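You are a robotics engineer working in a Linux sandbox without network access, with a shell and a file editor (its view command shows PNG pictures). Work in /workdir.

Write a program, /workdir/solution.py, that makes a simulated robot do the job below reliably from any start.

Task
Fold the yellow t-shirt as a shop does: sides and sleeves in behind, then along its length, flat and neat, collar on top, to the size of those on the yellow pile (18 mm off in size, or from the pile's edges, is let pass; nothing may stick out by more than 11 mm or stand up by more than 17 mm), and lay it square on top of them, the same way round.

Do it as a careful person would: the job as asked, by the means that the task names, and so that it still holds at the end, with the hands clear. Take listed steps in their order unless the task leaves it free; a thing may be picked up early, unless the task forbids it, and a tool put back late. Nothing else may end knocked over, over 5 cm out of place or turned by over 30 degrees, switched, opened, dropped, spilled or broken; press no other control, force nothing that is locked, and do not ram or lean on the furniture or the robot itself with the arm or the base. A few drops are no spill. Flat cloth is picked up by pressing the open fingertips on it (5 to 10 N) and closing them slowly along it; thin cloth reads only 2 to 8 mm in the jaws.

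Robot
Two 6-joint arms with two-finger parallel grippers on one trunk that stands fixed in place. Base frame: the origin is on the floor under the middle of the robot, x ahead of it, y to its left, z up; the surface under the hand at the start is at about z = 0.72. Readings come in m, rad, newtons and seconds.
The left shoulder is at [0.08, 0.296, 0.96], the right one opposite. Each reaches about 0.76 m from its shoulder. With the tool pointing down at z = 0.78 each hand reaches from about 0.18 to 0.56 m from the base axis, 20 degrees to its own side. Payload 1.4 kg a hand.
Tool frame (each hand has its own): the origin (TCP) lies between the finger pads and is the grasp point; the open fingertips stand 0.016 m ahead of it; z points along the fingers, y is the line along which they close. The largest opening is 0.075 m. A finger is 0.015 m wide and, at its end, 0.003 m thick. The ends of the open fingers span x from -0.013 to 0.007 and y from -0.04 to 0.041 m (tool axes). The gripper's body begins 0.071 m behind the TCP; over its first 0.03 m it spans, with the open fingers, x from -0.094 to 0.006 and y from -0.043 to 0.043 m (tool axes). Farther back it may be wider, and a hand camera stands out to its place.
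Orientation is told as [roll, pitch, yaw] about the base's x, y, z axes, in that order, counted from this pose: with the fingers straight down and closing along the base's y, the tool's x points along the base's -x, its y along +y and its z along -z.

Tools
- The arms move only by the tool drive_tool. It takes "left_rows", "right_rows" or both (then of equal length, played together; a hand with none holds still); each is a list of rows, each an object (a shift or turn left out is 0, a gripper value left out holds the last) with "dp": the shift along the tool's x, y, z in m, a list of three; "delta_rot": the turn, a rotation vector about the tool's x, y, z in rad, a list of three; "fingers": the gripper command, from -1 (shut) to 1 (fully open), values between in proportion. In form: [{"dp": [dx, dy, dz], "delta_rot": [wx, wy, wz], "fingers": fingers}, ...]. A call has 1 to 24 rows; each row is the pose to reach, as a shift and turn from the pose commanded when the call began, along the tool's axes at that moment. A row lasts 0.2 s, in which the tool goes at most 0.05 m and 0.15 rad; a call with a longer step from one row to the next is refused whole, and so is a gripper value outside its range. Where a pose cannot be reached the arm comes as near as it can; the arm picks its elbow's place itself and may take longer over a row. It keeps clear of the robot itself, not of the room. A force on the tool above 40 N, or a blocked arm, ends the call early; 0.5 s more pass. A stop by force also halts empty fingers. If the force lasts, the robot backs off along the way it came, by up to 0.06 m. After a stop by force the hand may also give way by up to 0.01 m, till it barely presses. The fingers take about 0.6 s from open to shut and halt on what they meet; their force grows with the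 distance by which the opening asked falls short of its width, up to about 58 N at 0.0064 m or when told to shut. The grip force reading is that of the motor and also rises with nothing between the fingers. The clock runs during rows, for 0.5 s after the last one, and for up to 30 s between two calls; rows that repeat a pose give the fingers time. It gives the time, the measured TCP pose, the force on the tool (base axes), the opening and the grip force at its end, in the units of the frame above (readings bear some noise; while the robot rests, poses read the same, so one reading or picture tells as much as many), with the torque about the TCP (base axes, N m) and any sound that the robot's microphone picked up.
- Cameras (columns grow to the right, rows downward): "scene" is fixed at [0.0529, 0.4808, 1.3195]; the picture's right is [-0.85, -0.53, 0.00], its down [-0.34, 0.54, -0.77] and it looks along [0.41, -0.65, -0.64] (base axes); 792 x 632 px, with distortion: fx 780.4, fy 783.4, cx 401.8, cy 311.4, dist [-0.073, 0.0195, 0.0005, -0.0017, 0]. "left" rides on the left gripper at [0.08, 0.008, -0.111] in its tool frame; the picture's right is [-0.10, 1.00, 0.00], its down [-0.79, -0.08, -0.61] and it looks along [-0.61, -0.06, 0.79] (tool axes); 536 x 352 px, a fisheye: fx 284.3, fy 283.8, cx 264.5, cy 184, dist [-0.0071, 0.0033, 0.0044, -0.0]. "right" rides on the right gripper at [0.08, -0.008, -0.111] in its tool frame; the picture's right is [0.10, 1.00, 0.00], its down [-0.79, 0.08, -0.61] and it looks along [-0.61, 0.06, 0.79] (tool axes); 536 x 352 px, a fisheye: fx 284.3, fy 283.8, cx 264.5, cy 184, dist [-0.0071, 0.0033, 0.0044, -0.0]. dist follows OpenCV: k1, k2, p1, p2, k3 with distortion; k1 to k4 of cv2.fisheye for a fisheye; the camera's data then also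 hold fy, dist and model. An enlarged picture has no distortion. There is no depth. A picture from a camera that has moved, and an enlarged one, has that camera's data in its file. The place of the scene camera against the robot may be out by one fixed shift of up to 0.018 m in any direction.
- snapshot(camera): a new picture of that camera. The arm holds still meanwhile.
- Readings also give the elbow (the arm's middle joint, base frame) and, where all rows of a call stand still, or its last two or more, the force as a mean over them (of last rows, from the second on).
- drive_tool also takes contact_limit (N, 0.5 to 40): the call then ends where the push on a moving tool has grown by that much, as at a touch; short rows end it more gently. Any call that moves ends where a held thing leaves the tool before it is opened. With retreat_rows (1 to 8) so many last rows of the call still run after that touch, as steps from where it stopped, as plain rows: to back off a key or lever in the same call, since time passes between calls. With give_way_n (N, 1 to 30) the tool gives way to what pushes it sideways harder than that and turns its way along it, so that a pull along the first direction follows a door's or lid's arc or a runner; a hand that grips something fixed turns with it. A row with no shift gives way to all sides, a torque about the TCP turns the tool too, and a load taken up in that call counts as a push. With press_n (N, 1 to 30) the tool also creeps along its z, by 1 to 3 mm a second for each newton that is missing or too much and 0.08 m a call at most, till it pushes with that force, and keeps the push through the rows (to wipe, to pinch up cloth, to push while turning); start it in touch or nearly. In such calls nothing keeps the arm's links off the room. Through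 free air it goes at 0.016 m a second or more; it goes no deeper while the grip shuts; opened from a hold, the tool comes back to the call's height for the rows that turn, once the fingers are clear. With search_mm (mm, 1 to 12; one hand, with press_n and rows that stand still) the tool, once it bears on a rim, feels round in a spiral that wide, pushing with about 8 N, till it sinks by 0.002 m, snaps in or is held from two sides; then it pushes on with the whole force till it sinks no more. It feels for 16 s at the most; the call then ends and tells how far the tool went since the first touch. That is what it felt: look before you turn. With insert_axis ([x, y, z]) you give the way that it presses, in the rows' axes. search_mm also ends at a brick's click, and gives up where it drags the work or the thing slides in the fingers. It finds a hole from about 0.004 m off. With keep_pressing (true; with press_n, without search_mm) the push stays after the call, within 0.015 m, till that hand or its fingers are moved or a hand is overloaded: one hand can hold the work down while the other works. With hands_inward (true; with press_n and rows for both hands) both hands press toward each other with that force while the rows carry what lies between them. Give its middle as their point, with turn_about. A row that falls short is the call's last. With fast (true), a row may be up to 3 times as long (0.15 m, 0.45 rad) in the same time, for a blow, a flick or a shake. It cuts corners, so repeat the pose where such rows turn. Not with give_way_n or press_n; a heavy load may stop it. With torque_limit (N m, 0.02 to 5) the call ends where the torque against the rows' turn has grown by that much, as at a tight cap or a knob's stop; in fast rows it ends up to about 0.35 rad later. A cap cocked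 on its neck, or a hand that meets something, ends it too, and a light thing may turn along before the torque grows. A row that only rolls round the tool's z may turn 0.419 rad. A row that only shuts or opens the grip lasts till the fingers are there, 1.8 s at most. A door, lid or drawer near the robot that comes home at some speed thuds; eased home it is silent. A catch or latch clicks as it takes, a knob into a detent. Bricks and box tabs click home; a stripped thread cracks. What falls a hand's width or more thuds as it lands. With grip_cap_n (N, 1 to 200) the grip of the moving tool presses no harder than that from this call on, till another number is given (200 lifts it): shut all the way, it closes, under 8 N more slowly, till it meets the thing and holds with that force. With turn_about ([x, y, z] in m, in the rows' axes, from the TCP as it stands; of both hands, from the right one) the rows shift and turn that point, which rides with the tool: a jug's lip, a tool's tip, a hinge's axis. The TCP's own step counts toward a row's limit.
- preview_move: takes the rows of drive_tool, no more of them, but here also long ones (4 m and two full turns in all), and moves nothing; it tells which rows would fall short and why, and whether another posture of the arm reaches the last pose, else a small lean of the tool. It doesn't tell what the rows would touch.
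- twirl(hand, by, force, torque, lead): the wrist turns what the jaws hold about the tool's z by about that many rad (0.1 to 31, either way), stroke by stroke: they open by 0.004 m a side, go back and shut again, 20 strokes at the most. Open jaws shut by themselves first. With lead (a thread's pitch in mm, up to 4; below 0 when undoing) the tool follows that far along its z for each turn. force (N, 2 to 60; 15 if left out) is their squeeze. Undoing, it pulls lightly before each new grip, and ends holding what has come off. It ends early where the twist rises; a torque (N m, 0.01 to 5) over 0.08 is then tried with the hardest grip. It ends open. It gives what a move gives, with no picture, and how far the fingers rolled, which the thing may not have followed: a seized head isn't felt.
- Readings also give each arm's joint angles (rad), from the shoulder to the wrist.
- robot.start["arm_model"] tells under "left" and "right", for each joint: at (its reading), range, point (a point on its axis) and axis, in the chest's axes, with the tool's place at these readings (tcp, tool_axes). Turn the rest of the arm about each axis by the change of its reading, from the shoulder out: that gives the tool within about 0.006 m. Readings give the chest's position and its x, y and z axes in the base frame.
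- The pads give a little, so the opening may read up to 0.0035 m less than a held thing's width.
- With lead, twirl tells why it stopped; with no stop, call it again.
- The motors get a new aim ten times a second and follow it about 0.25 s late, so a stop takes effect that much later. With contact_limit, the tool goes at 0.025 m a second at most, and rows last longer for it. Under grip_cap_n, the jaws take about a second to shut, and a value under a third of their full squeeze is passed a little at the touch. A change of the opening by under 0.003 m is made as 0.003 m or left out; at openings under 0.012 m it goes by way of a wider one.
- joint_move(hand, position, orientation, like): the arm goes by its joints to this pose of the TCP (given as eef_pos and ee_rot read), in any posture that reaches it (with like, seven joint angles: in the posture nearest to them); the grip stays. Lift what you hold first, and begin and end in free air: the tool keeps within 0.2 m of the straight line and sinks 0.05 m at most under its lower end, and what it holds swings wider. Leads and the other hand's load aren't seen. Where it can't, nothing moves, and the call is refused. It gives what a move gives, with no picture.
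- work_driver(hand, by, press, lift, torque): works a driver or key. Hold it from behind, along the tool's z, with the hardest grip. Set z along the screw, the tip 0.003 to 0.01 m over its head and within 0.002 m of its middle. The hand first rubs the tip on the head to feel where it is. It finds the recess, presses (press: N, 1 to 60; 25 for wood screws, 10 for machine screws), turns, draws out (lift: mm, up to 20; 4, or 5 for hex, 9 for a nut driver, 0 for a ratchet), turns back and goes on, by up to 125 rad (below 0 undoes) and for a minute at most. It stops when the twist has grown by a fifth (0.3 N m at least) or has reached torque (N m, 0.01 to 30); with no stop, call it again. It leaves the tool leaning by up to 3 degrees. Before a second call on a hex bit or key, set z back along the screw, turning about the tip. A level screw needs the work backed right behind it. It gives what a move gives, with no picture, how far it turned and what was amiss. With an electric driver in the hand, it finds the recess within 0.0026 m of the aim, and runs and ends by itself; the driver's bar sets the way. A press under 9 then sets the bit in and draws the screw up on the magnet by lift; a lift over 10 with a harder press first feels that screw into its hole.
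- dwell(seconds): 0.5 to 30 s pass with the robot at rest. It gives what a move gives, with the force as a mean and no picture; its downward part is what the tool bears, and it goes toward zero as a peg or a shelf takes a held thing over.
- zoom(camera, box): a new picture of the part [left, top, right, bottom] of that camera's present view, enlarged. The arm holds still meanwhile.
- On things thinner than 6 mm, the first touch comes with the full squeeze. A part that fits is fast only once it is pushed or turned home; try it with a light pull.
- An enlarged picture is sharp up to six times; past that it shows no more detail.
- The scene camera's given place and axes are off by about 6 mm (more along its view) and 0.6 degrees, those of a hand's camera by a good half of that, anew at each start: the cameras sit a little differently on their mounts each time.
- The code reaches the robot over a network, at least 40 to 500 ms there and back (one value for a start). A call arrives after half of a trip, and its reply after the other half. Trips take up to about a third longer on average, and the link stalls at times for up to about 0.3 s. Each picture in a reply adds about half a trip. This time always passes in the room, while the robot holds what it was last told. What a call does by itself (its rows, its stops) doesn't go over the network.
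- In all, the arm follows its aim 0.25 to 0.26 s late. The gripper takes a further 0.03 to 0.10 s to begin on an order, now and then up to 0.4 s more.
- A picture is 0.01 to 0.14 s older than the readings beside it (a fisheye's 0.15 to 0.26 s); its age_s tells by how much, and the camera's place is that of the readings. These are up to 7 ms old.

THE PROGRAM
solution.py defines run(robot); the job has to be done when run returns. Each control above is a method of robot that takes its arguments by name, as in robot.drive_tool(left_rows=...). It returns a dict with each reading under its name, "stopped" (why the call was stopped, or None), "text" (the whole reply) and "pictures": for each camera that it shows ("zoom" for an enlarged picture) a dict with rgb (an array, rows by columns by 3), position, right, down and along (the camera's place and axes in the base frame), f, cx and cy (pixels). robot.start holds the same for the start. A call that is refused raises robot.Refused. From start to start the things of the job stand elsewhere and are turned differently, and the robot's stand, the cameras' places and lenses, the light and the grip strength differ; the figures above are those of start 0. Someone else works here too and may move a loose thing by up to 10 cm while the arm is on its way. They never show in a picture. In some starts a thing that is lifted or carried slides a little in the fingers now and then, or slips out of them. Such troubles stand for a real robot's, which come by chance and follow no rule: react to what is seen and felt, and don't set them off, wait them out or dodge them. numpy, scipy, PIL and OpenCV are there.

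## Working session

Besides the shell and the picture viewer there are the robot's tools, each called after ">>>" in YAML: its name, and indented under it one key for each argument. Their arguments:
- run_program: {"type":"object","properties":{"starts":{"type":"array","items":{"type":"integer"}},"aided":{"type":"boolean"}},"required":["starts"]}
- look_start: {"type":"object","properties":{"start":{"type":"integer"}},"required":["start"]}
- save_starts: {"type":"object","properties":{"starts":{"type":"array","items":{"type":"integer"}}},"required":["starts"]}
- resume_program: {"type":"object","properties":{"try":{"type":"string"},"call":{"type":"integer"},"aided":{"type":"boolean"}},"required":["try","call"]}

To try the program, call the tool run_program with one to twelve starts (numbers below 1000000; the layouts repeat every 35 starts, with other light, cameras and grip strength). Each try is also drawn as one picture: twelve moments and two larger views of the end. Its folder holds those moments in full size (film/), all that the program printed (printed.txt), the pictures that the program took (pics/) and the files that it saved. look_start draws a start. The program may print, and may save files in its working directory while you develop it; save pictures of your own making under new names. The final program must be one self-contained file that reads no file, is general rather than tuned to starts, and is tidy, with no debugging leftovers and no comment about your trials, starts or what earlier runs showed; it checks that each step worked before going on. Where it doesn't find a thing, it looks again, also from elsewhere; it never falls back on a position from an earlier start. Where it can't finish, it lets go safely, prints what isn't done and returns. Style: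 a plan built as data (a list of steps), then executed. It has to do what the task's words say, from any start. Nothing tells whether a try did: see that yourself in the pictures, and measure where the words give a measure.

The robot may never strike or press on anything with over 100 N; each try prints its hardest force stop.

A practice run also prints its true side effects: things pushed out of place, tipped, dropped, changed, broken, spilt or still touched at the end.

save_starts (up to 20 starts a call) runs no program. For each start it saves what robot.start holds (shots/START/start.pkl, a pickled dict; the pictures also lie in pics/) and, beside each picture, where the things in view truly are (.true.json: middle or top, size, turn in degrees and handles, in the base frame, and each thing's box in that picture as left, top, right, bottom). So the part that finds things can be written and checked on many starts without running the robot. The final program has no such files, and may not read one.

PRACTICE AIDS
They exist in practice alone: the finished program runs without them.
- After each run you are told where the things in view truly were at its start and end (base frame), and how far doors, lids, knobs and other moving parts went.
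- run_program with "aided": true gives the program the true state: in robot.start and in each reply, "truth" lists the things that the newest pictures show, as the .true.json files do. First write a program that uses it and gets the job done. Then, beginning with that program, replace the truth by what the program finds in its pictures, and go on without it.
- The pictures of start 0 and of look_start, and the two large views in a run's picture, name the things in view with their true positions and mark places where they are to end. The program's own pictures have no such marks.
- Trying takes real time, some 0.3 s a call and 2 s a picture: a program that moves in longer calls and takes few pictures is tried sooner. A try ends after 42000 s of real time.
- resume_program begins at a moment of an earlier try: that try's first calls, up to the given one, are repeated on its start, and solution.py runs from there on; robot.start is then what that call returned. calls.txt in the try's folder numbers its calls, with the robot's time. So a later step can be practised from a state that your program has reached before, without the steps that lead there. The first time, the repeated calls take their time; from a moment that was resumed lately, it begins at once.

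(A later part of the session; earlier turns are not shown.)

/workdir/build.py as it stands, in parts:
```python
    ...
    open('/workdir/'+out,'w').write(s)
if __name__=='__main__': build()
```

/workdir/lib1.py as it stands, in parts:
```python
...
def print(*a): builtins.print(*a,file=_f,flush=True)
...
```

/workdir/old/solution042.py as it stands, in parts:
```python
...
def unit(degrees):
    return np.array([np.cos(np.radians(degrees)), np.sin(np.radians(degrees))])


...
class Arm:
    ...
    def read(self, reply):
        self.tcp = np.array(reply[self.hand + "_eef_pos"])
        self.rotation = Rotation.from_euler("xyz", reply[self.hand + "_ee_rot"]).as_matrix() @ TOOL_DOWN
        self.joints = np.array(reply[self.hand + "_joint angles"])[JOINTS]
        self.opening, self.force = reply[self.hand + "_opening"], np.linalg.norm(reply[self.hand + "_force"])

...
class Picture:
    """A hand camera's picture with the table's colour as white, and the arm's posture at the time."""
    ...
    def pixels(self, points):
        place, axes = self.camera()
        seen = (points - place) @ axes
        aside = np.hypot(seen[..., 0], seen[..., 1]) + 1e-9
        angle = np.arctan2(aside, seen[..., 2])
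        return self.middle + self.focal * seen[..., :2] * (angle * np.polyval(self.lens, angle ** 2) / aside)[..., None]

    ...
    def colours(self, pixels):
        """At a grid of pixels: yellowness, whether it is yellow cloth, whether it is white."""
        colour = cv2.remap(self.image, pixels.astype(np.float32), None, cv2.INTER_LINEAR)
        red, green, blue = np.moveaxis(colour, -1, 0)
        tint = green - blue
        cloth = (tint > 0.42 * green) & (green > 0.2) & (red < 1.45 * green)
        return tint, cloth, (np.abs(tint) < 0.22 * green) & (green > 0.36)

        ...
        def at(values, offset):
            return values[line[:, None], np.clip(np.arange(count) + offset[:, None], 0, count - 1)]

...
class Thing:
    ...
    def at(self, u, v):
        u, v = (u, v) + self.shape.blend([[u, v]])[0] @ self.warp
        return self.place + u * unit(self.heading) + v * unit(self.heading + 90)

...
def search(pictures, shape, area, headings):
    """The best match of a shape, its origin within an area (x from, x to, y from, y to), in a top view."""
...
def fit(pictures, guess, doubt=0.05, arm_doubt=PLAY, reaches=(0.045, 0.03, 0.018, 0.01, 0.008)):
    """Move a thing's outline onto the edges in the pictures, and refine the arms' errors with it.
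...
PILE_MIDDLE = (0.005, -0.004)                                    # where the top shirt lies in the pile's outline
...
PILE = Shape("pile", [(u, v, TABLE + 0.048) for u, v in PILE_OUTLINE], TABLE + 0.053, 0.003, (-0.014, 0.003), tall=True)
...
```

>>> run_program:
  starts: [2100,2138,2176,2214,2252,2290,2328,2366,2404,2442,2480,2518]
  aided: false

```text
start 2100: the program ran to its end; ended at 194 s after 94 calls; force stops 0; side effects: none; picture: runs/042_start2100/film.png
truly, at the start (base frame, m): yellow t-shirt middle [0.469, 0.071, 0.722], its own corners (two of the hem, then the upper outer ends) [[0.225, 0.273, 0.722], [0.196, -0.09, 0.723], [0.574, -0.212, 0.723], [0.617, 0.335, 0.723]], the middle of its top edge [0.692, 0.053, 0.722], 100% lying open; folded yellow t-shirt middle [0.345, -0.345, 0.772], turned -93.0 degrees; folded yellow t-shirt middle [0.353, -0.349, 0.751], turned -92.0 degrees; folded yellow t-shirt middle [0.348, -0.345, 0.73], turned -95.0 degrees; red tape gun middle [0.364, 0.514, 0.749], turned 10.0 degrees
truly, at the end (base frame, m): yellow t-shirt middle [0.35, -0.343, 0.794], its own corners (two of the hem, then the upper outer ends) [[0.468, -0.308, 0.786], [0.438, -0.403, 0.791], [0.411, -0.372, 0.787], [0.392, -0.395, 0.799]], the middle of its top edge [0.476, -0.355, 0.783], 29% lying open; folded yellow t-shirt middle [0.358, -0.346, 0.772], turned -100.0 degrees; folded yellow t-shirt middle [0.367, -0.357, 0.751], turned -99.0 degrees; folded yellow t-shirt middle [0.363, -0.352, 0.73], turned -101.0 degrees; red tape gun middle [0.364, 0.514, 0.749], turned 10.0 degrees

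start 2138: the program ran to its end; ended at 247 s after 104 calls; force stops 0; side effects: none; picture: runs/042_start2138/film.png
truly, at the start (base frame, m): yellow t-shirt middle [0.506, -0.073, 0.722], its own corners (two of the hem, then the upper outer ends) [[0.275, 0.144, 0.722], [0.223, -0.217, 0.723], [0.593, -0.363, 0.723], [0.67, 0.18, 0.723]], the middle of its top edge [0.728, -0.105, 0.722], 100% lying open; red tape gun middle [0.414, 0.364, 0.749], turned 10.0 degrees; folded yellow t-shirt middle [0.475, -0.548, 0.772], turned -88.0 degrees; folded yellow t-shirt middle [0.488, -0.547, 0.751], turned -87.0 degrees; folded yellow t-shirt middle [0.479, -0.544, 0.73], turned -90.0 degrees
truly, at the end (base frame, m): yellow t-shirt middle [0.476, -0.538, 0.795], its own corners (two of the hem, then the upper outer ends) [[0.564, -0.467, 0.784], [0.586, -0.56, 0.789], [0.532, -0.528, 0.793], [0.534, -0.573, 0.807]], the middle of its top edge [0.598, -0.522, 0.784], 29% lying open; folded yellow t-shirt middle [0.485, -0.541, 0.772], turned -83.0 degrees; red tape gun middle [0.414, 0.364, 0.749], turned 10.0 degrees; folded yellow t-shirt middle [0.498, -0.536, 0.751], turned -82.0 degrees; folded yellow t-shirt middle [0.492, -0.534, 0.73], turned -84.0 degrees; brown carton right bottom flap middle [0.308, 0.595, 0.724], turned to -0.0 degrees (shut 90.0, open 0.0); brown carton right wall middle [0.39, 0.595, 0.724], turned to 2.0 degrees (shut 90.0, open 0.0); brown carton back bottom flap middle [0.304, 0.63, 0.731], turned to 0.0 degrees (shut 90.0, open 0.0); brown carton back wall middle [0.39, 0.63, 0.731], turned to 178.0 degrees (shut 90.0, open 0.0); brown carton back top flap middle [0.477, 0.63, 0.731], turned to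 0.0 degrees (shut 90.0, open 0.0)
truly, parts that move: brown carton right wall turns from 90 (shut) to 0 (open) degrees: 2 at the start, 2 to 2 on the way, 2 at the end; brown carton right bottom flap turns from 90 (shut) to 0 (open) degrees: -0 at the start, -0 to -0 on the way, -0 at the end; brown carton right top flap turns from 90 (shut) to 0 (open) degrees: -0 at the start, -0 to -0 on the way, -0 at the end; brown carton back bottom flap turns from 90 (shut) to 0 (open) degrees: 0 at the start, 0 to 0 on the way, 0 at the end; brown carton back wall turns from 90 (shut) to 0 (open) degrees: 178 at the start, 178 to 178 on the way, 178 at the end; brown carton back top flap turns from 90 (shut) to 0 (open) degrees: 0 at the start, 0 to 0 on the way, 0 at the end

start 2176: the program ran to its end; ended at 201 s after 98 calls; force stops 0; side effects: none; picture: runs/042_start2176/film.png
truly, at the start (base frame, m): yellow t-shirt middle [0.437, 0.103, 0.722], its own corners (two of the hem, then the upper outer ends) [[0.177, 0.284, 0.722], [0.178, -0.081, 0.723], [0.565, -0.171, 0.723], [0.563, 0.378, 0.723]], the middle of its top edge [0.661, 0.104, 0.722], 100% lying open; red tape gun middle [0.364, 0.514, 0.749], turned 10.0 degrees; folded yellow t-shirt middle [0.469, -0.378, 0.772], turned -85.0 degrees; folded yellow t-shirt middle [0.482, -0.373, 0.751], turned -84.0 degrees; folded yellow t-shirt middle [0.475, -0.371, 0.73], turned -86.0 degrees
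truly, at the end (base frame, m): yellow t-shirt middle [0.466, -0.373, 0.796], its own corners (two of the hem, then the upper outer ends) [[0.521, -0.327, 0.788], [0.58, -0.38, 0.787], [0.505, -0.345, 0.801], [0.528, -0.413, 0.802]], the middle of its top edge [0.593, -0.343, 0.779], 29% lying open; folded yellow t-shirt middle [0.475, -0.383, 0.772], turned -81.0 degrees; folded yellow t-shirt middle [0.488, -0.378, 0.751], turned -80.0 degrees; folded yellow t-shirt middle [0.482, -0.374, 0.73], turned -83.0 degrees; red tape gun middle [0.364, 0.514, 0.749], turned 10.0 degrees
truly, parts that move: brown carton right top flap turns from 90 (shut) to 0 (open) degrees: -0 at the start, -0 to -0 on the way, -0 at the end

start 2214: the program ran to its end; ended at 225 s after 106 calls; force stops 0; side effects: none; picture: runs/042_start2214/film.png
truly, at the start (base frame, m): yellow t-shirt middle [0.504, 0.095, 0.722], its own corners (two of the hem, then the upper outer ends) [[0.235, 0.263, 0.722], [0.255, -0.101, 0.723], [0.645, -0.172, 0.722], [0.616, 0.376, 0.722]], the middle of its top edge [0.728, 0.107, 0.722], 100% lying open; folded yellow t-shirt middle [0.514, -0.383, 0.772], turned -91.0 degrees; red tape gun middle [0.414, 0.514, 0.749], turned 10.0 degrees; folded yellow t-shirt middle [0.525, -0.384, 0.751], turned -90.0 degrees; folded yellow t-shirt middle [0.517, -0.38, 0.73], turned -92.0 degrees
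truly, at the end (base frame, m): yellow t-shirt middle [0.508, -0.402, 0.794], its own corners (two of the hem, then the upper outer ends) [[0.609, -0.349, 0.789], [0.596, -0.423, 0.794], [0.559, -0.428, 0.797], [0.577, -0.419, 0.807]], the middle of its top edge [0.634, -0.392, 0.782], 29% lying open; folded yellow t-shirt middle [0.514, -0.402, 0.772], turned -82.0 degrees; folded yellow t-shirt middle [0.528, -0.397, 0.751], turned -81.0 degrees; folded yellow t-shirt middle [0.522, -0.393, 0.73], turned -83.0 degrees; red tape gun middle [0.414, 0.514, 0.749], turned 10.0 degrees
truly, parts that move: brown carton right top flap turns from 90 (shut) to 0 (open) degrees: -0 at the start, -0 to -0 on the way, -0 at the end

start 2252: the program ran to its end; ended at 179 s after 95 calls; force stops 0; side effects: none; picture: runs/042_start2252/film.png
truly, at the start (base frame, m): yellow t-shirt middle [0.479, -0.027, 0.722], its own corners (two of the hem, then the upper outer ends) [[0.21, 0.141, 0.722], [0.23, -0.223, 0.723], [0.62, -0.294, 0.723], [0.591, 0.254, 0.723]], the middle of its top edge [0.703, -0.015, 0.722], 100% lying open; folded yellow t-shirt middle [0.442, -0.472, 0.772], turned -81.0 degrees; folded yellow t-shirt middle [0.454, -0.467, 0.751], turned -80.0 degrees; folded yellow t-shirt middle [0.447, -0.463, 0.73], turned -82.0 degrees; red tape gun middle [0.414, 0.414, 0.749], turned 10.0 degrees
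truly, at the end (base frame, m): yellow t-shirt middle [0.444, -0.466, 0.795], its own corners (two of the hem, then the upper outer ends) [[0.536, -0.419, 0.787], [0.56, -0.498, 0.788], [0.509, -0.464, 0.797], [0.502, -0.501, 0.804]], the middle of its top edge [0.566, -0.434, 0.783], 29% lying open; folded yellow t-shirt middle [0.454, -0.467, 0.772], turned -77.0 degrees; folded yellow t-shirt middle [0.466, -0.462, 0.751], turned -76.0 degrees; red tape gun middle [0.414, 0.414, 0.749], turned 10.0 degrees; folded yellow t-shirt middle [0.459, -0.458, 0.73], turned -79.0 degrees
truly, parts that move: brown carton right wall turns from 90 (shut) to 0 (open) degrees: 2 at the start, 2 to 2 on the way, 2 at the end; brown carton right bottom flap turns from 90 (shut) to 0 (open) degrees: -0 at the start, -0 to -0 on the way, -0 at the end

start 2290: the program ran to its end; ended at 202 s after 108 calls; force stops 0; side effects: none; picture: runs/042_start2290/film.png
truly, at the start (base frame, m): yellow t-shirt middle [0.473, -0.069, 0.722], its own corners (two of the hem, then the upper outer ends) [[0.219, 0.121, 0.722], [0.208, -0.244, 0.723], [0.591, -0.348, 0.723], [0.608, 0.201, 0.723]], the middle of its top edge [0.697, -0.076, 0.722], 100% lying open; folded yellow t-shirt middle [0.333, -0.498, 0.772], turned -92.0 degrees; folded yellow t-shirt middle [0.342, -0.501, 0.751], turned -91.0 degrees; folded yellow t-shirt middle [0.336, -0.497, 0.73], turned -94.0 degrees; red tape gun middle [0.364, 0.364, 0.749], turned 10.0 degrees
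truly, at the end (base frame, m): yellow t-shirt middle [0.334, -0.514, 0.795], its own corners (two of the hem, then the upper outer ends) [[0.438, -0.497, 0.791], [0.424, -0.575, 0.794], [0.395, -0.529, 0.797], [0.378, -0.561, 0.806]], the middle of its top edge [0.452, -0.538, 0.784], 28% lying open; folded yellow t-shirt middle [0.341, -0.51, 0.772], turned -97.0 degrees; red tape gun middle [0.364, 0.364, 0.749], turned 10.0 degrees; folded yellow t-shirt middle [0.35, -0.517, 0.751], turned -96.0 degrees; folded yellow t-shirt middle [0.345, -0.514, 0.73], turned -99.0 degrees; brown carton right wall middle [0.34, 0.595, 0.724], turned to 2.0 degrees (shut 90.0, open 0.0); brown carton right bottom flap middle [0.258, 0.595, 0.724], turned to -0.0 degrees (shut 90.0, open 0.0); brown carton back wall middle [0.34, 0.63, 0.731], turned to 178.0 degrees (shut 90.0, open 0.0); brown carton back bottom flap middle [0.254, 0.63, 0.731], turned to 0.0 degrees (shut 90.0, open 0.0)
truly, parts that move: brown carton right wall turns from 90 (shut) to 0 (open) degrees: 2 at the start, 2 to 2 on the way, 2 at the end; brown carton right bottom flap turns from 90 (shut) to 0 (open) degrees: -0 at the start, -0 to -0 on the way, -0 at the end; brown carton back top flap turns from 90 (shut) to 0 (open) degrees: 0 at the start, 0 to 0 on the way, 0 at the end; brown carton back wall turns from 90 (shut) to 0 (open) degrees: 178 at the start, 178 to 178 on the way, 178 at the end; brown carton right top flap turns from 90 (shut) to 0 (open) degrees: -0 at the start, -0 to -0 on the way, -0 at the end; brown carton back bottom flap turns from 90 (shut) to 0 (open) degrees: 0 at the start, 0 to 0 on the way, 0 at the end

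start 2328: the program ran to its end; ended at 196 s after 101 calls; force stops 0; side effects: none; picture: runs/042_start2328/film.png
truly, at the start (base frame, m): yellow t-shirt middle [0.468, 0.053, 0.722], its own corners (two of the hem, then the upper outer ends) [[0.215, 0.244, 0.722], [0.202, -0.121, 0.723], [0.586, -0.226, 0.723], [0.604, 0.322, 0.723]], the middle of its top edge [0.692, 0.045, 0.722], 100% lying open; folded yellow t-shirt middle [0.326, -0.405, 0.772], turned -94.0 degrees; folded yellow t-shirt middle [0.335, -0.409, 0.751], turned -93.0 degrees; folded yellow t-shirt middle [0.329, -0.406, 0.73], turned -96.0 degrees; red tape gun middle [0.364, 0.464, 0.749], turned 10.0 degrees
truly, at the end (base frame, m): yellow t-shirt middle [0.339, -0.419, 0.793], its own corners (two of the hem, then the upper outer ends) [[0.434, -0.398, 0.79], [0.45, -0.479, 0.786], [0.399, -0.404, 0.792], [0.385, -0.46, 0.796]], the middle of its top edge [0.46, -0.434, 0.781], 29% lying open; folded yellow t-shirt middle [0.339, -0.417, 0.772], turned -102.0 degrees; folded yellow t-shirt middle [0.353, -0.431, 0.751], turned -98.0 degrees; folded yellow t-shirt middle [0.348, -0.428, 0.73], turned -101.0 degrees; red tape gun middle [0.364, 0.464, 0.749], turned 10.0 degrees
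truly, parts that move: brown carton right top flap turns from 90 (shut) to 0 (open) degrees: -0 at the start, -0 to -0 on the way, -0 at the end

start 2366: the program ran to its end; ended at 187 s after 92 calls; force stops 0; side effects: none; picture: runs/042_start2366/film.png
truly, at the start (base frame, m): yellow t-shirt middle [0.468, 0.095, 0.722], its own corners (two of the hem, then the upper outer ends) [[0.22, 0.293, 0.722], [0.198, -0.071, 0.723], [0.578, -0.186, 0.723], [0.611, 0.362, 0.723]], the middle of its top edge [0.692, 0.082, 0.722], 100% lying open; folded yellow t-shirt middle [0.433, -0.379, 0.772], turned -87.0 degrees; folded yellow t-shirt middle [0.446, -0.376, 0.751], turned -86.0 degrees; folded yellow t-shirt middle [0.439, -0.373, 0.73], turned -88.0 degrees; red tape gun middle [0.364, 0.514, 0.749], turned 10.0 degrees
truly, at the end (base frame, m): yellow t-shirt middle [0.428, -0.374, 0.795], its own corners (two of the hem, then the upper outer ends) [[0.501, -0.323, 0.784], [0.514, -0.387, 0.802], [0.485, -0.367, 0.797], [0.492, -0.409, 0.811]], the middle of its top edge [0.557, -0.375, 0.78], 29% lying open; folded yellow t-shirt middle [0.434, -0.382, 0.772], turned -86.0 degrees; folded yellow t-shirt middle [0.448, -0.379, 0.751], turned -85.0 degrees; folded yellow t-shirt middle [0.441, -0.377, 0.73], turned -88.0 degrees; red tape gun middle [0.364, 0.514, 0.749], turned 10.0 degrees
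truly, parts that move: brown carton right top flap turns from 90 (shut) to 0 (open) degrees: -0 at the start, -0 to -0 on the way, -0 at the end

start 2404: the program ran to its end; ended at 177 s after 92 calls; force stops 0; side effects: none; picture: runs/042_start2404/film.png
truly, at the start (base frame, m): yellow t-shirt middle [0.443, 0.09, 0.722], its own corners (two of the hem, then the upper outer ends) [[0.174, 0.259, 0.722], [0.193, -0.105, 0.723], [0.584, -0.177, 0.723], [0.556, 0.371, 0.723]], the middle of its top edge [0.667, 0.102, 0.722], 100% lying open; folded yellow t-shirt middle [0.357, -0.348, 0.772], turned -104.0 degrees; folded yellow t-shirt middle [0.365, -0.36, 0.751], turned -103.0 degrees; folded yellow t-shirt middle [0.361, -0.351, 0.73], turned -105.0 degrees; red tape gun middle [0.364, 0.514, 0.749], turned 10.0 degrees
truly, at the end (base frame, m): yellow t-shirt middle [0.368, -0.356, 0.795], its own corners (two of the hem, then the upper outer ends) [[0.488, -0.327, 0.787], [0.464, -0.428, 0.789], [0.422, -0.376, 0.796], [0.401, -0.417, 0.797]], the middle of its top edge [0.483, -0.395, 0.783], 28% lying open; folded yellow t-shirt middle [0.371, -0.358, 0.772], turned -106.0 degrees; folded yellow t-shirt middle [0.379, -0.369, 0.751], turned -105.0 degrees; folded yellow t-shirt middle [0.375, -0.361, 0.73], turned -108.0 degrees; red tape gun middle [0.364, 0.514, 0.749], turned 10.0 degrees

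start 2442: the program ran to its end; ended at 245 s after 107 calls; force stops 0; side effects: none; picture: runs/042_start2442/film.png
truly, at the start (base frame, m): yellow t-shirt middle [0.475, 0.024, 0.722], its own corners (two of the hem, then the upper outer ends) [[0.223, 0.218, 0.722], [0.208, -0.147, 0.723], [0.59, -0.255, 0.723], [0.613, 0.293, 0.723]], the middle of its top edge [0.699, 0.015, 0.722], 100% lying open; folded yellow t-shirt middle [0.383, -0.418, 0.772], turned -93.0 degrees; folded yellow t-shirt middle [0.392, -0.421, 0.751], turned -92.0 degrees; folded yellow t-shirt middle [0.386, -0.418, 0.73], turned -94.0 degrees; red tape gun middle [0.364, 0.464, 0.749], turned 10.0 degrees
truly, at the end (base frame, m): yellow t-shirt middle [0.384, -0.428, 0.796], its own corners (two of the hem, then the upper outer ends) [[0.485, -0.396, 0.786], [0.458, -0.453, 0.799], [0.439, -0.443, 0.797], [0.433, -0.47, 0.812]], the middle of its top edge [0.51, -0.428, 0.784], 27% lying open; folded yellow t-shirt middle [0.395, -0.427, 0.772], turned -90.0 degrees; folded yellow t-shirt middle [0.406, -0.428, 0.751], turned -89.0 degrees; folded yellow t-shirt middle [0.399, -0.426, 0.73], turned -92.0 degrees; red tape gun middle [0.364, 0.464, 0.749], turned 10.0 degrees

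start 2480: the program ran to its end; ended at 181 s after 94 calls; force stops 0; side effects: none; picture: runs/042_start2480/film.png
truly, at the start (base frame, m): yellow t-shirt middle [0.475, -0.042, 0.722], its own corners (two of the hem, then the upper outer ends) [[0.227, 0.157, 0.722], [0.204, -0.207, 0.723], [0.584, -0.324, 0.723], [0.619, 0.224, 0.723]], the middle of its top edge [0.699, -0.056, 0.722], 100% lying open; folded yellow t-shirt middle [0.396, -0.445, 0.772], turned -106.0 degrees; folded yellow t-shirt middle [0.404, -0.456, 0.751], turned -105.0 degrees; folded yellow t-shirt middle [0.4, -0.447, 0.73], turned -107.0 degrees
truly, at the end (base frame, m): yellow t-shirt middle [0.386, -0.438, 0.797], its own corners (two of the hem, then the upper outer ends) [[0.494, -0.424, 0.784], [0.454, -0.47, 0.787], [0.426, -0.441, 0.796], [0.413, -0.506, 0.808]], the middle of its top edge [0.51, -0.47, 0.782], 28% lying open; folded yellow t-shirt middle [0.392, -0.443, 0.772], turned -104.0 degrees; folded yellow t-shirt middle [0.401, -0.455, 0.751], turned -103.0 degrees; folded yellow t-shirt middle [0.396, -0.447, 0.73], turned -106.0 degrees; red tape gun middle [0.414, 0.414, 0.749], turned 10.0 degrees; brown carton right bottom flap middle [0.308, 0.645, 0.724], turned to -0.0 degrees (shut 90.0, open 0.0); brown carton right wall middle [0.39, 0.645, 0.724], turned to 2.0 degrees (shut 90.0, open 0.0)
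truly, parts that move: brown carton right top flap turns from 90 (shut) to 0 (open) degrees: -0 at the start, -0 to -0 on the way, -0 at the end; brown carton right wall turns from 90 (shut) to 0 (open) degrees: 2 at the start, 2 to 2 on the way, 2 at the end; brown carton right bottom flap turns from 90 (shut) to 0 (open) degrees: -0 at the start, -0 to -0 on the way, -0 at the end; brown carton back wall turns from 90 (shut) to 0 (open) degrees: 178 at the start, 178 to 178 on the way, 178 at the end

start 2518: the program ran to its end; ended at 191 s after 92 calls; force stops 0; side effects: none; picture: runs/042_start2518/film.png
truly, at the start (base frame, m): yellow t-shirt middle [0.492, 0.098, 0.722], its own corners (two of the hem, then the upper outer ends) [[0.25, 0.303, 0.722], [0.217, -0.06, 0.723], [0.594, -0.187, 0.723], [0.643, 0.36, 0.723]], the middle of its top edge [0.715, 0.078, 0.722], 100% lying open; folded yellow t-shirt middle [0.353, -0.329, 0.772], turned -87.0 degrees; folded yellow t-shirt middle [0.366, -0.326, 0.751], turned -85.0 degrees; folded yellow t-shirt middle [0.359, -0.323, 0.73], turned -88.0 degrees; red tape gun middle [0.414, 0.514, 0.749], turned 10.0 degrees
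truly, at the end (base frame, m): yellow t-shirt middle [0.353, -0.35, 0.795], its own corners (two of the hem, then the upper outer ends) [[0.454, -0.312, 0.784], [0.446, -0.391, 0.788], [0.413, -0.373, 0.798], [0.387, -0.407, 0.798]], the middle of its top edge [0.481, -0.356, 0.782], 27% lying open; folded yellow t-shirt middle [0.362, -0.341, 0.772], turned -93.0 degrees; folded yellow t-shirt middle [0.371, -0.345, 0.751], turned -92.0 degrees; folded yellow t-shirt middle [0.365, -0.341, 0.73], turned -95.0 degrees; red tape gun middle [0.414, 0.514, 0.749], turned 10.0 degrees
truly, parts that move: brown carton right top flap turns from 90 (shut) to 0 (open) degrees: -0 at the start, -0 to -0 on the way, -0 at the end
```

```bash
cd /workdir; tail runs/042_start*/printed.txt; ls runs/042_start2100 runs/042_start2100/pics; cat runs/042_start2100/pics/$(ls runs/042_start2100/pics | grep json | tail -1); cut -c1-200 runs/042_start2100/calls.txt | tail -40
```

```text
==> runs/042_start2100/printed.txt <==

==> runs/042_start2138/printed.txt <==

==> runs/042_start2176/printed.txt <==

==> runs/042_start2214/printed.txt <==

==> runs/042_start2252/printed.txt <==

==> runs/042_start2290/printed.txt <==

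==> runs/042_start2328/printed.txt <==

==> runs/042_start2366/printed.txt <==

==> runs/042_start2404/printed.txt <==

==> runs/042_start2442/printed.txt <==

==> runs/042_start2480/printed.txt <==

==> runs/042_start2518/printed.txt <==
runs/042_start2100:
calls.txt
film
film.png
pics
printed.txt
solution.py

runs/042_start2100/pics:
000_left.json
000_left.png
000_right.json
000_right.png
000_scene.json
000_scene.png
002_left.json
002_left.png
003_right.json
003_right.png
006_left.json
006_left.png
007_right.json
007_right.png
009_right.json
009_right.png
012_left.json
012_left.png
013_right.json
013_right.png
023_left.json
023_left.png
024_right.json
024_right.png
027_left.json
027_left.png
028_right.json
028_right.png
030_left.json
030_left.png
031_right.json
031_right.png
046_left.json
046_left.png
047_right.json
047_right.png
057_left.json
057_left.png
058_right.json
058_right.png
060_right.json
060_right.png
063_right.json
063_right.png
072_right.json
072_right.png
075_left.json
075_left.png
076_right.json
076_right.png
078_left.json
078_left.png
079_right.json
079_right.png
091_left.json
091_left.png
092_right.json
092_right.png
097_right.json
097_right.png
111_right.json
111_right.png
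121_right.json
121_right.png
{"position": [0.2192, -0.3261, 1.1185], "right": [0.0736, 0.9971, 0.0202], "down": [0.7885, -0.0706, 0.611], "along": [0.6106, -0.029, -0.7914], "f": 284.3, "cx": 264.5, "cy": 184.0, "fy": 283.8, "dist": [-0.0071, 0.0033, 0.0044, -0.0], "model": "fisheye", "age_s": 0.184}55 105.3 s snapshot
56 110.6 s drive_tool
57 110.9 s snapshot
58 111.4 s snapshot
59 115.5 s drive_tool
60 115.8 s snapshot
61 116.3 s snapshot
62 118.6 s drive_tool
63 120.2 s drive_tool
64 121.9 s drive_tool
65 123.7 s drive_tool
66 125.4 s drive_tool
67 130.7 s drive_tool
68 133.6 s drive_tool
69 136.5 s drive_tool
70 136.8 s snapshot
71 137.2 s snapshot
72 139.2 s drive_tool
73 144.0 s drive_tool
74 146.2 s drive_tool
75 146.6 s snapshot
76 148.2 s drive_tool
77 153.5 s drive_tool
78 155.9 s drive_tool
79 157.3 s drive_tool
80 159.1 s drive_tool
81 161.0 s drive_tool
82 162.8 s drive_tool
83 165.0 s drive_tool
84 170.8 s drive_tool
85 172.2 s drive_tool
86 172.5 s snapshot
87 178.0 s drive_tool
88 180.4 s drive_tool
89 182.1 s drive_tool
90 183.9 s drive_tool
91 185.8 s drive_tool
92 188.0 s drive_tool
93 193.2 s drive_tool
94 193.6 s snapshot
```

```bash
cd /workdir; cat > m1.py <<'E'
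"""python m1.py RUN: measure the laid packet from the program's own pictures (works on clean runs)"""
import sys,glob,json,os,numpy as np,cv2
from PIL import Image
exec(open('old/solution042.py').read())
np.set_printoptions(linewidth=200,suppress=True)
class A:
    hand='right'; joints=None; usual_error=np.zeros(9)
    def error_effect(s,j,p):
        E=np.zeros((6,9)); E[3:,3:6]=np.eye(3); E[:3,6:]=np.eye(3); return E
def load(f):
    d=json.load(open(f[:-3]+'json')); d['rgb']=np.array(Image.open(f).convert('RGB')); p=Picture(d,A()); p.n=int(os.path.basename(f)[:3]); p.rgb=d['rgb']; return p
def measure(r):
    F=sorted(glob.glob(r+'/pics/*_right.png')); lefts={int(os.path.basename(f)[:3]) for f in glob.glob(r+'/pics/*_left.png')}
    P=[load(f) for f in F if int(os.path.basename(f)[:3])>0 and int(os.path.basename(f)[:3])-1 not in lefts]
    P=[p for p in P if abs(p.axes[2,2]+.79)<.04]
    k=next(i for i,p in enumerate(P) if p.place[2]>1.105 and P[i-1].place[2]>1.07 and abs(P[i-1].place[1]+.21)<.05 and i>1); bare,top=P[k-1],P[k]
    g=search([bare],PILE,(.33,.5,-.3,-.12),np.arange(-20,21,3)); t=fit([bare],g,.05,np.r_[0,0,0,.02,.02,.02,0,0,0]+np.r_[[1e-6]*6,1e-6,1e-6,.006])
    top.error=bare.error; o,h=t.at(*PILE_MIDDLE),t.heading
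    c=.0006; u,v=np.meshgrid(np.arange(.16,-.16,-c),np.arange(.16,-.16,-c),indexing='ij'); z=np.interp(u,[-.1,.04,.11],[.802,.798,.790])
    px=top.pixels(np.dstack([o+u[...,None]*unit(h)+v[...,None]*unit(h+90),z])); tint,cloth,white=top.colours(px)
    n,lb,st,_=cv2.connectedComponentsWithStats(cloth.astype(np.uint8)); cloth=lb==1+st[1:,4].argmax()
    im=cv2.remap(np.clip(top.image*200,0,255).astype(np.uint8),px.astype(np.float32),None,cv2.INTER_LINEAR)
    rows=[int((.16-uu)/c) for uu in(-.09,-.05,0,.04,.06,.08)]; Lf=np.array([v[i][cloth[i]].max() for i in rows])*1e3; Rt=np.array([v[i][cloth[i]].min() for i in rows])*1e3
    cols=[int((.16-vv)/c) for vv in(-.06,-.03,0,.03,.06)]; far=np.array([u[:,j][cloth[:,j]].max() for j in cols])*1e3; near=np.array([u[:,j][cloth[:,j]].min() for j in cols])*1e3
    cv2.rectangle(im,(int((.16-.1075)/c),int((.16-.122)/c)),(int((.16+.1075)/c),int((.16+.122)/c)),(0,0,255),1)
    cv2.putText(im,r.split('start')[1],(5,20),0,.7,(255,0,0),2)
    return Lf,Rt,far,near,im,sum(1 for n in lefts if bare.n<n<top.n)-2
if __name__=='__main__':
    ims=[];W=[]
    for r in sorted(glob.glob(f'runs/{sys.argv[1]}_start*')):
        Lf,Rt,far,near,im,lays=measure(r); ims.append(cv2.resize(im,(400,400),interpolation=cv2.INTER_AREA)); W.append(Lf-Rt)
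        print(r[-4:],'looks',lays,'width',np.round(Lf-Rt).astype(int),'left %d right %d'%(Lf.max(),Rt.min()),'mid',np.round((Lf+Rt)[[0,-2]]/2),'neck %d far %d near %d length %d'%(far[2],far.max(),near.min(),far.max()-near.min()))
    print(np.round(np.mean(W,0)),np.round(np.std(W,0)))
    while len(ims)%4: ims.append(0*ims[0])
    cv2.imwrite('v/m.jpg',np.vstack([np.hstack(ims[i:i+4]) for i in range(0,len(ims),4)])[...,::-1])
E
python m1.py 041; python m1.py 042
```

```text
1049 looks 2 width [214 221 222 222 222 228] left 119 right -112 mid [-2.  3.] neck 111 far 120 near -124 length 245
1066 looks 2 width [196 204 215 223 223 225] left 115 right -110 mid [-1.  3.] neck 113 far 125 near -133 length 259
1107 looks 1 width [202 210 216 221 225 226] left 110 right -114 mid [-1. -2.] neck 113 far 118 near -126 length 244
1290 looks 2 width [214 221 227 230 232 229] left 116 right -116 mid [3. 0.] neck 111 far 124 near -125 length 250
1440 looks 2 width [204 209 217 218 222 227] left 114 right -112 mid [-1. -1.] neck 110 far 121 near -123 length 244
1463 looks 1 width [215 219 224 221 223 223] left 110 right -115 mid [-3. -0.] neck 106 far 116 near -132 length 248
1474 looks 2 width [202 212 228 239 243 241] left 125 right -118 mid [3. 4.] neck 109 far 122 near -129 length 251
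1502 looks 2 width [214 222 234 242 245 242] left 119 right -127 mid [ 3. -3.] neck 114 far 127 near -124 length 251
1519 looks 2 width [196 202 214 224 229 218] left 128 right -100 mid [ 8. 14.] neck 106 far 113 near -129 length 242
2100 looks 1 width [196 205 215 221 226 203] left 121 right -105 mid [2. 8.] neck 112 far 119 near -126 length 245
2138 looks 1 width [195 203 215 226 229 223] left 122 right -106 mid [2. 8.] neck 110 far 121 near -127 length 249
2176 looks 2 width [200 205 212 213 211 198] left 117 right -96 mid [10.  9.] neck 112 far 125 near -130 length 256
2214 looks 2 width [195 202 212 221 221 218] left 113 right -108 mid [3. 2.] neck 109 far 120 near -121 length 242
2252 looks 1 width [199 205 212 218 220 219] left 113 right -106 mid [8. 3.] neck 110 far 118 near -125 length 244
2290 looks 2 width [193 201 209 218 224 224] left 104 right -120 mid [ 1. -7.] neck 110 far 115 near -123 length 239Traceback (most recent call last):
  File "/workdir/m1.py", line 31, in <module>
    Lf,Rt,far,near,im,lays=measure(r); ims.append(cv2.resize(im,(400,400),interpolation=cv2.INTER_AREA)); W.append(Lf-Rt)
                           ~~~~~~~^^^
  File "/workdir/m1.py", line 16, in measure
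    k=next(i for i,p in enumerate(P) if p.place[2]>1.105 and P[i-1].place[2]>1.07 and abs(P[i-1].place[1]+.21)<.05 and i>1); bare,top=P[k-1],P[k]
StopIteration
Traceback (most recent call last):
  File "/workdir/m1.py", line 31, in <module>
    Lf,Rt,far,near,im,lays=measure(r); ims.append(cv2.resize(im,(400,400),interpolation=cv2.INTER_AREA)); W.append(Lf-Rt)
                           ~~~~~~~^^^
  File "/workdir/m1.py", line 16, in measure
    k=next(i for i,p in enumerate(P) if p.place[2]>1.105 and P[i-1].place[2]>1.07 and abs(P[i-1].place[1]+.21)<.05 and i>1); bare,top=P[k-1],P[k]
StopIteration
```

View /workdir/v/m.jpg

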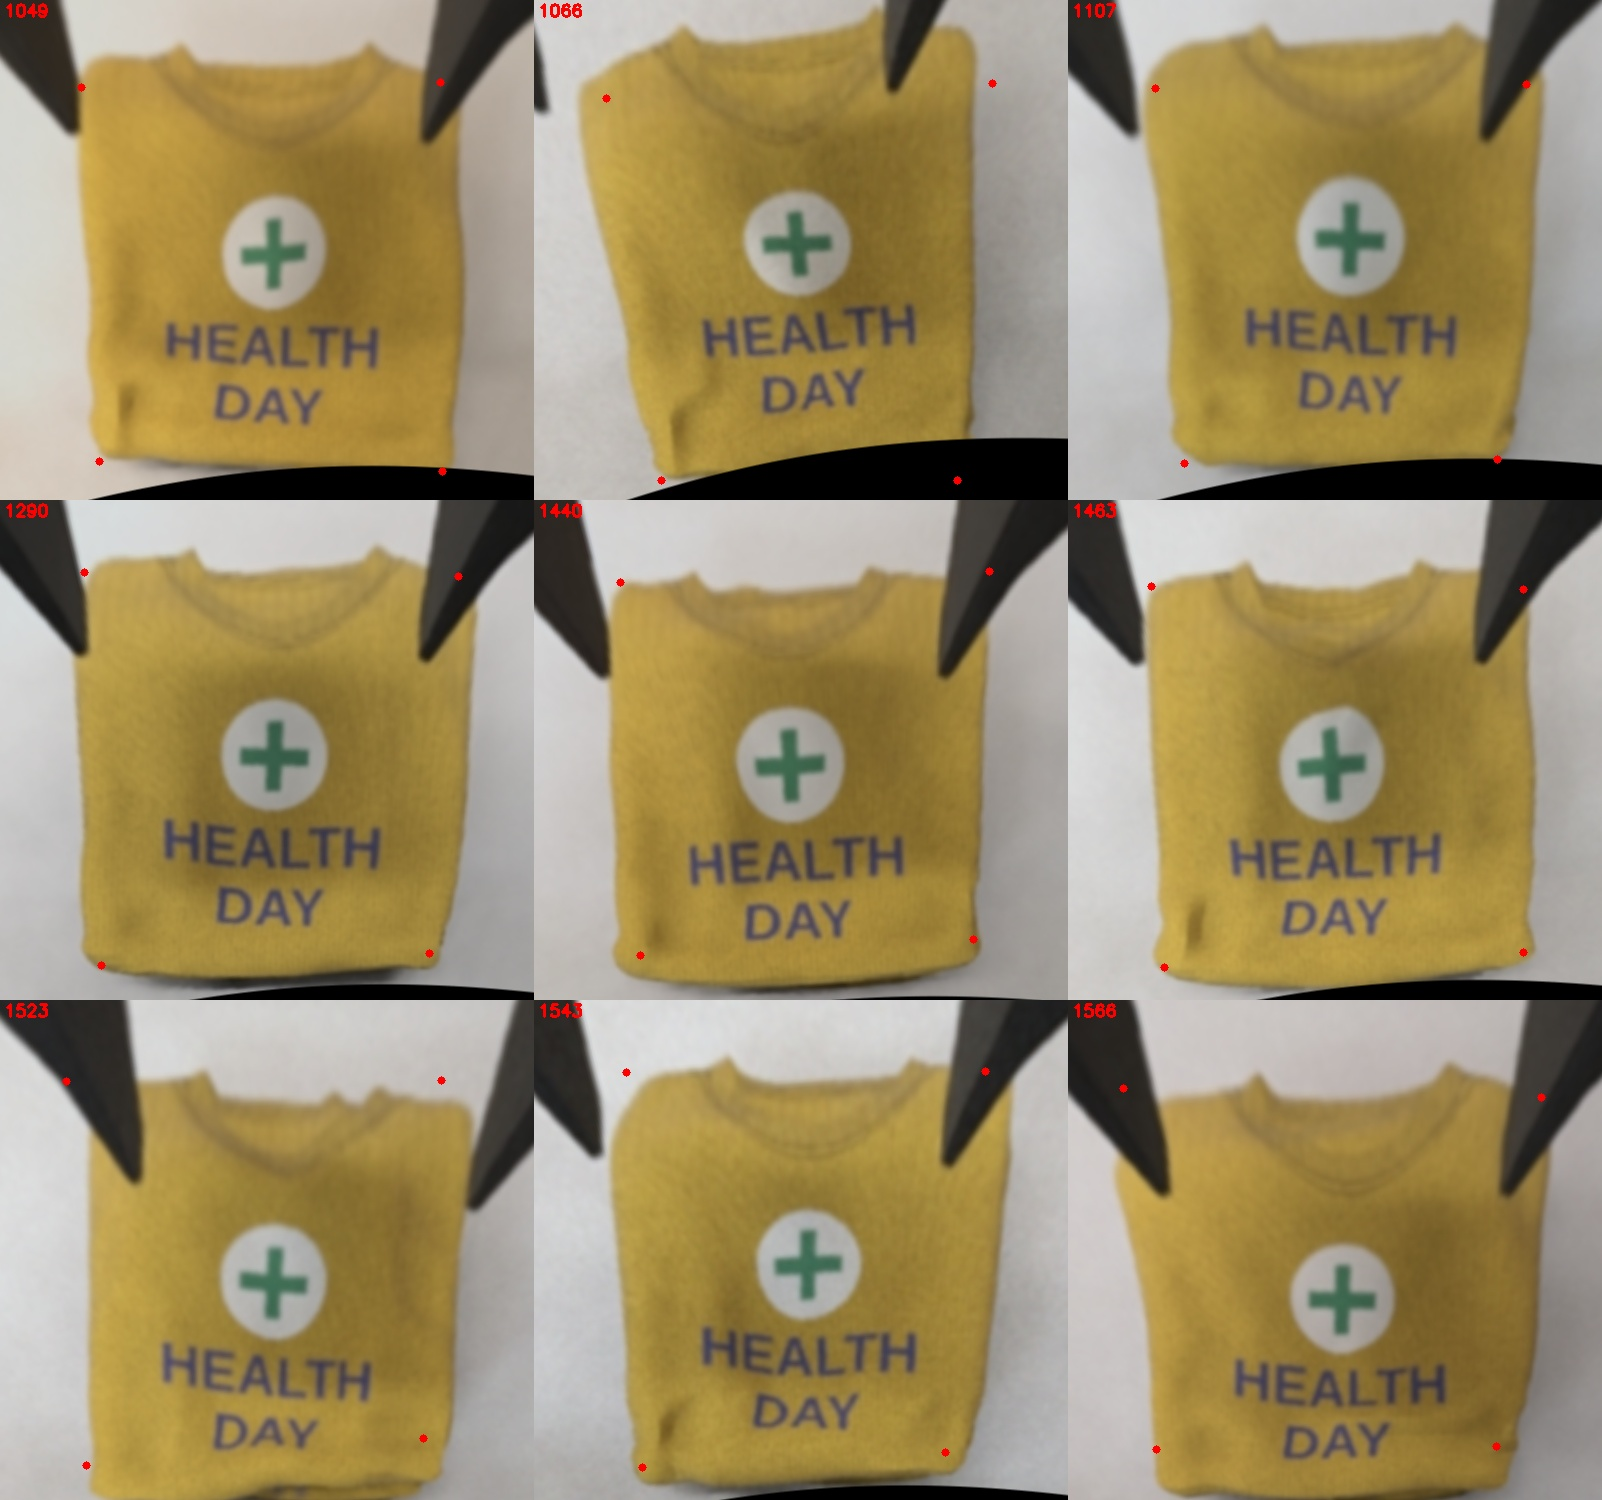

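```bash
cd /workdir; python - <<'E'
s=open('m1.py').read()
a=s.index("    P=[p for p in P if abs(p.axes[2,2]+.79)<.04]"); b=s.index("    g=search(")
s=s[:a]+'''    pair=max(n for n in lefts if n-1 in lefts or os.path.exists(r+'/pics/%03d_right.png'%(n+1)))
    top=next(p for p in P if p.n>pair+1); bare=[p for p in P if p.n<pair][-1]
'''+s[b:]
open('m1.py','w').write(s)
E
python m1.py 041 | tail -4; python m1.py 042
```

```text
1523 looks 2 width [206 214 215 219 223 226] left 119 right -106 mid [4. 7.] neck 111 far 124 near -129 length 253
1543 looks 2 width [196 209 220 229 233 233] left 120 right -114 mid [3. 4.] neck 111 far 122 near -124 length 246
1566 looks 1 width [206 217 229 241 250 199] left 141 right -108 mid [15. 17.] neck 104 far 121 near -127 length 248
[204. 212. 221. 227. 230. 226.] [ 7.  7.  7.  8.  9. 11.]
2100 looks 1 width [196 205 215 221 226 203] left 121 right -105 mid [2. 8.] neck 112 far 119 near -126 length 245
2138 looks 1 width [195 203 215 226 229 223] left 122 right -106 mid [2. 8.] neck 110 far 121 near -127 length 249
2176 looks 1 width [198 205 212 217 216 217] left 113 right -102 mid [3. 5.] neck 125 far 140 near -121 length 262
2214 looks 2 width [195 202 212 221 221 218] left 113 right -108 mid [3. 2.] neck 109 far 120 near -121 length 242
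2252 looks 1 width [199 205 212 218 220 219] left 113 right -106 mid [8. 3.] neck 110 far 118 near -125 length 244
2290 looks 2 width [193 201 209 218 224 224] left 104 right -120 mid [ 1. -7.] neck 110 far 115 near -123 length 239
2328 looks 1 width [194 202 217 226 229 196] left 117 right -111 mid [2. 3.] neck 109 far 128 near -130 length 259
2366 looks 2 width [190 202 208 211 212 214] left 116 right -97 mid [ 3. 11.] neck 112 far 127 near -127 length 254
2404 looks 1 width [195 199 208 215 195 197] left 107 right -107 mid [3. 4.] neck 112 far 128 near -123 length 251
2442 looks 1 width [196 202 206 208 209 194] left 107 right -100 mid [2. 3.] neck 109 far 119 near -126 length 245
2480 looks 1 width [196 199 203 203 204 197] left 109 right -98 mid [2. 7.] neck 114 far 120 near -120 length 241
2518 looks 0 width [186 193 200 202 204 205] left 86 right -118 mid [-13. -15.] neck 121 far 129 near -117 length 247
[194. 201. 210. 215. 216. 209.] [ 3.  3.  5.  8. 11. 11.]
```

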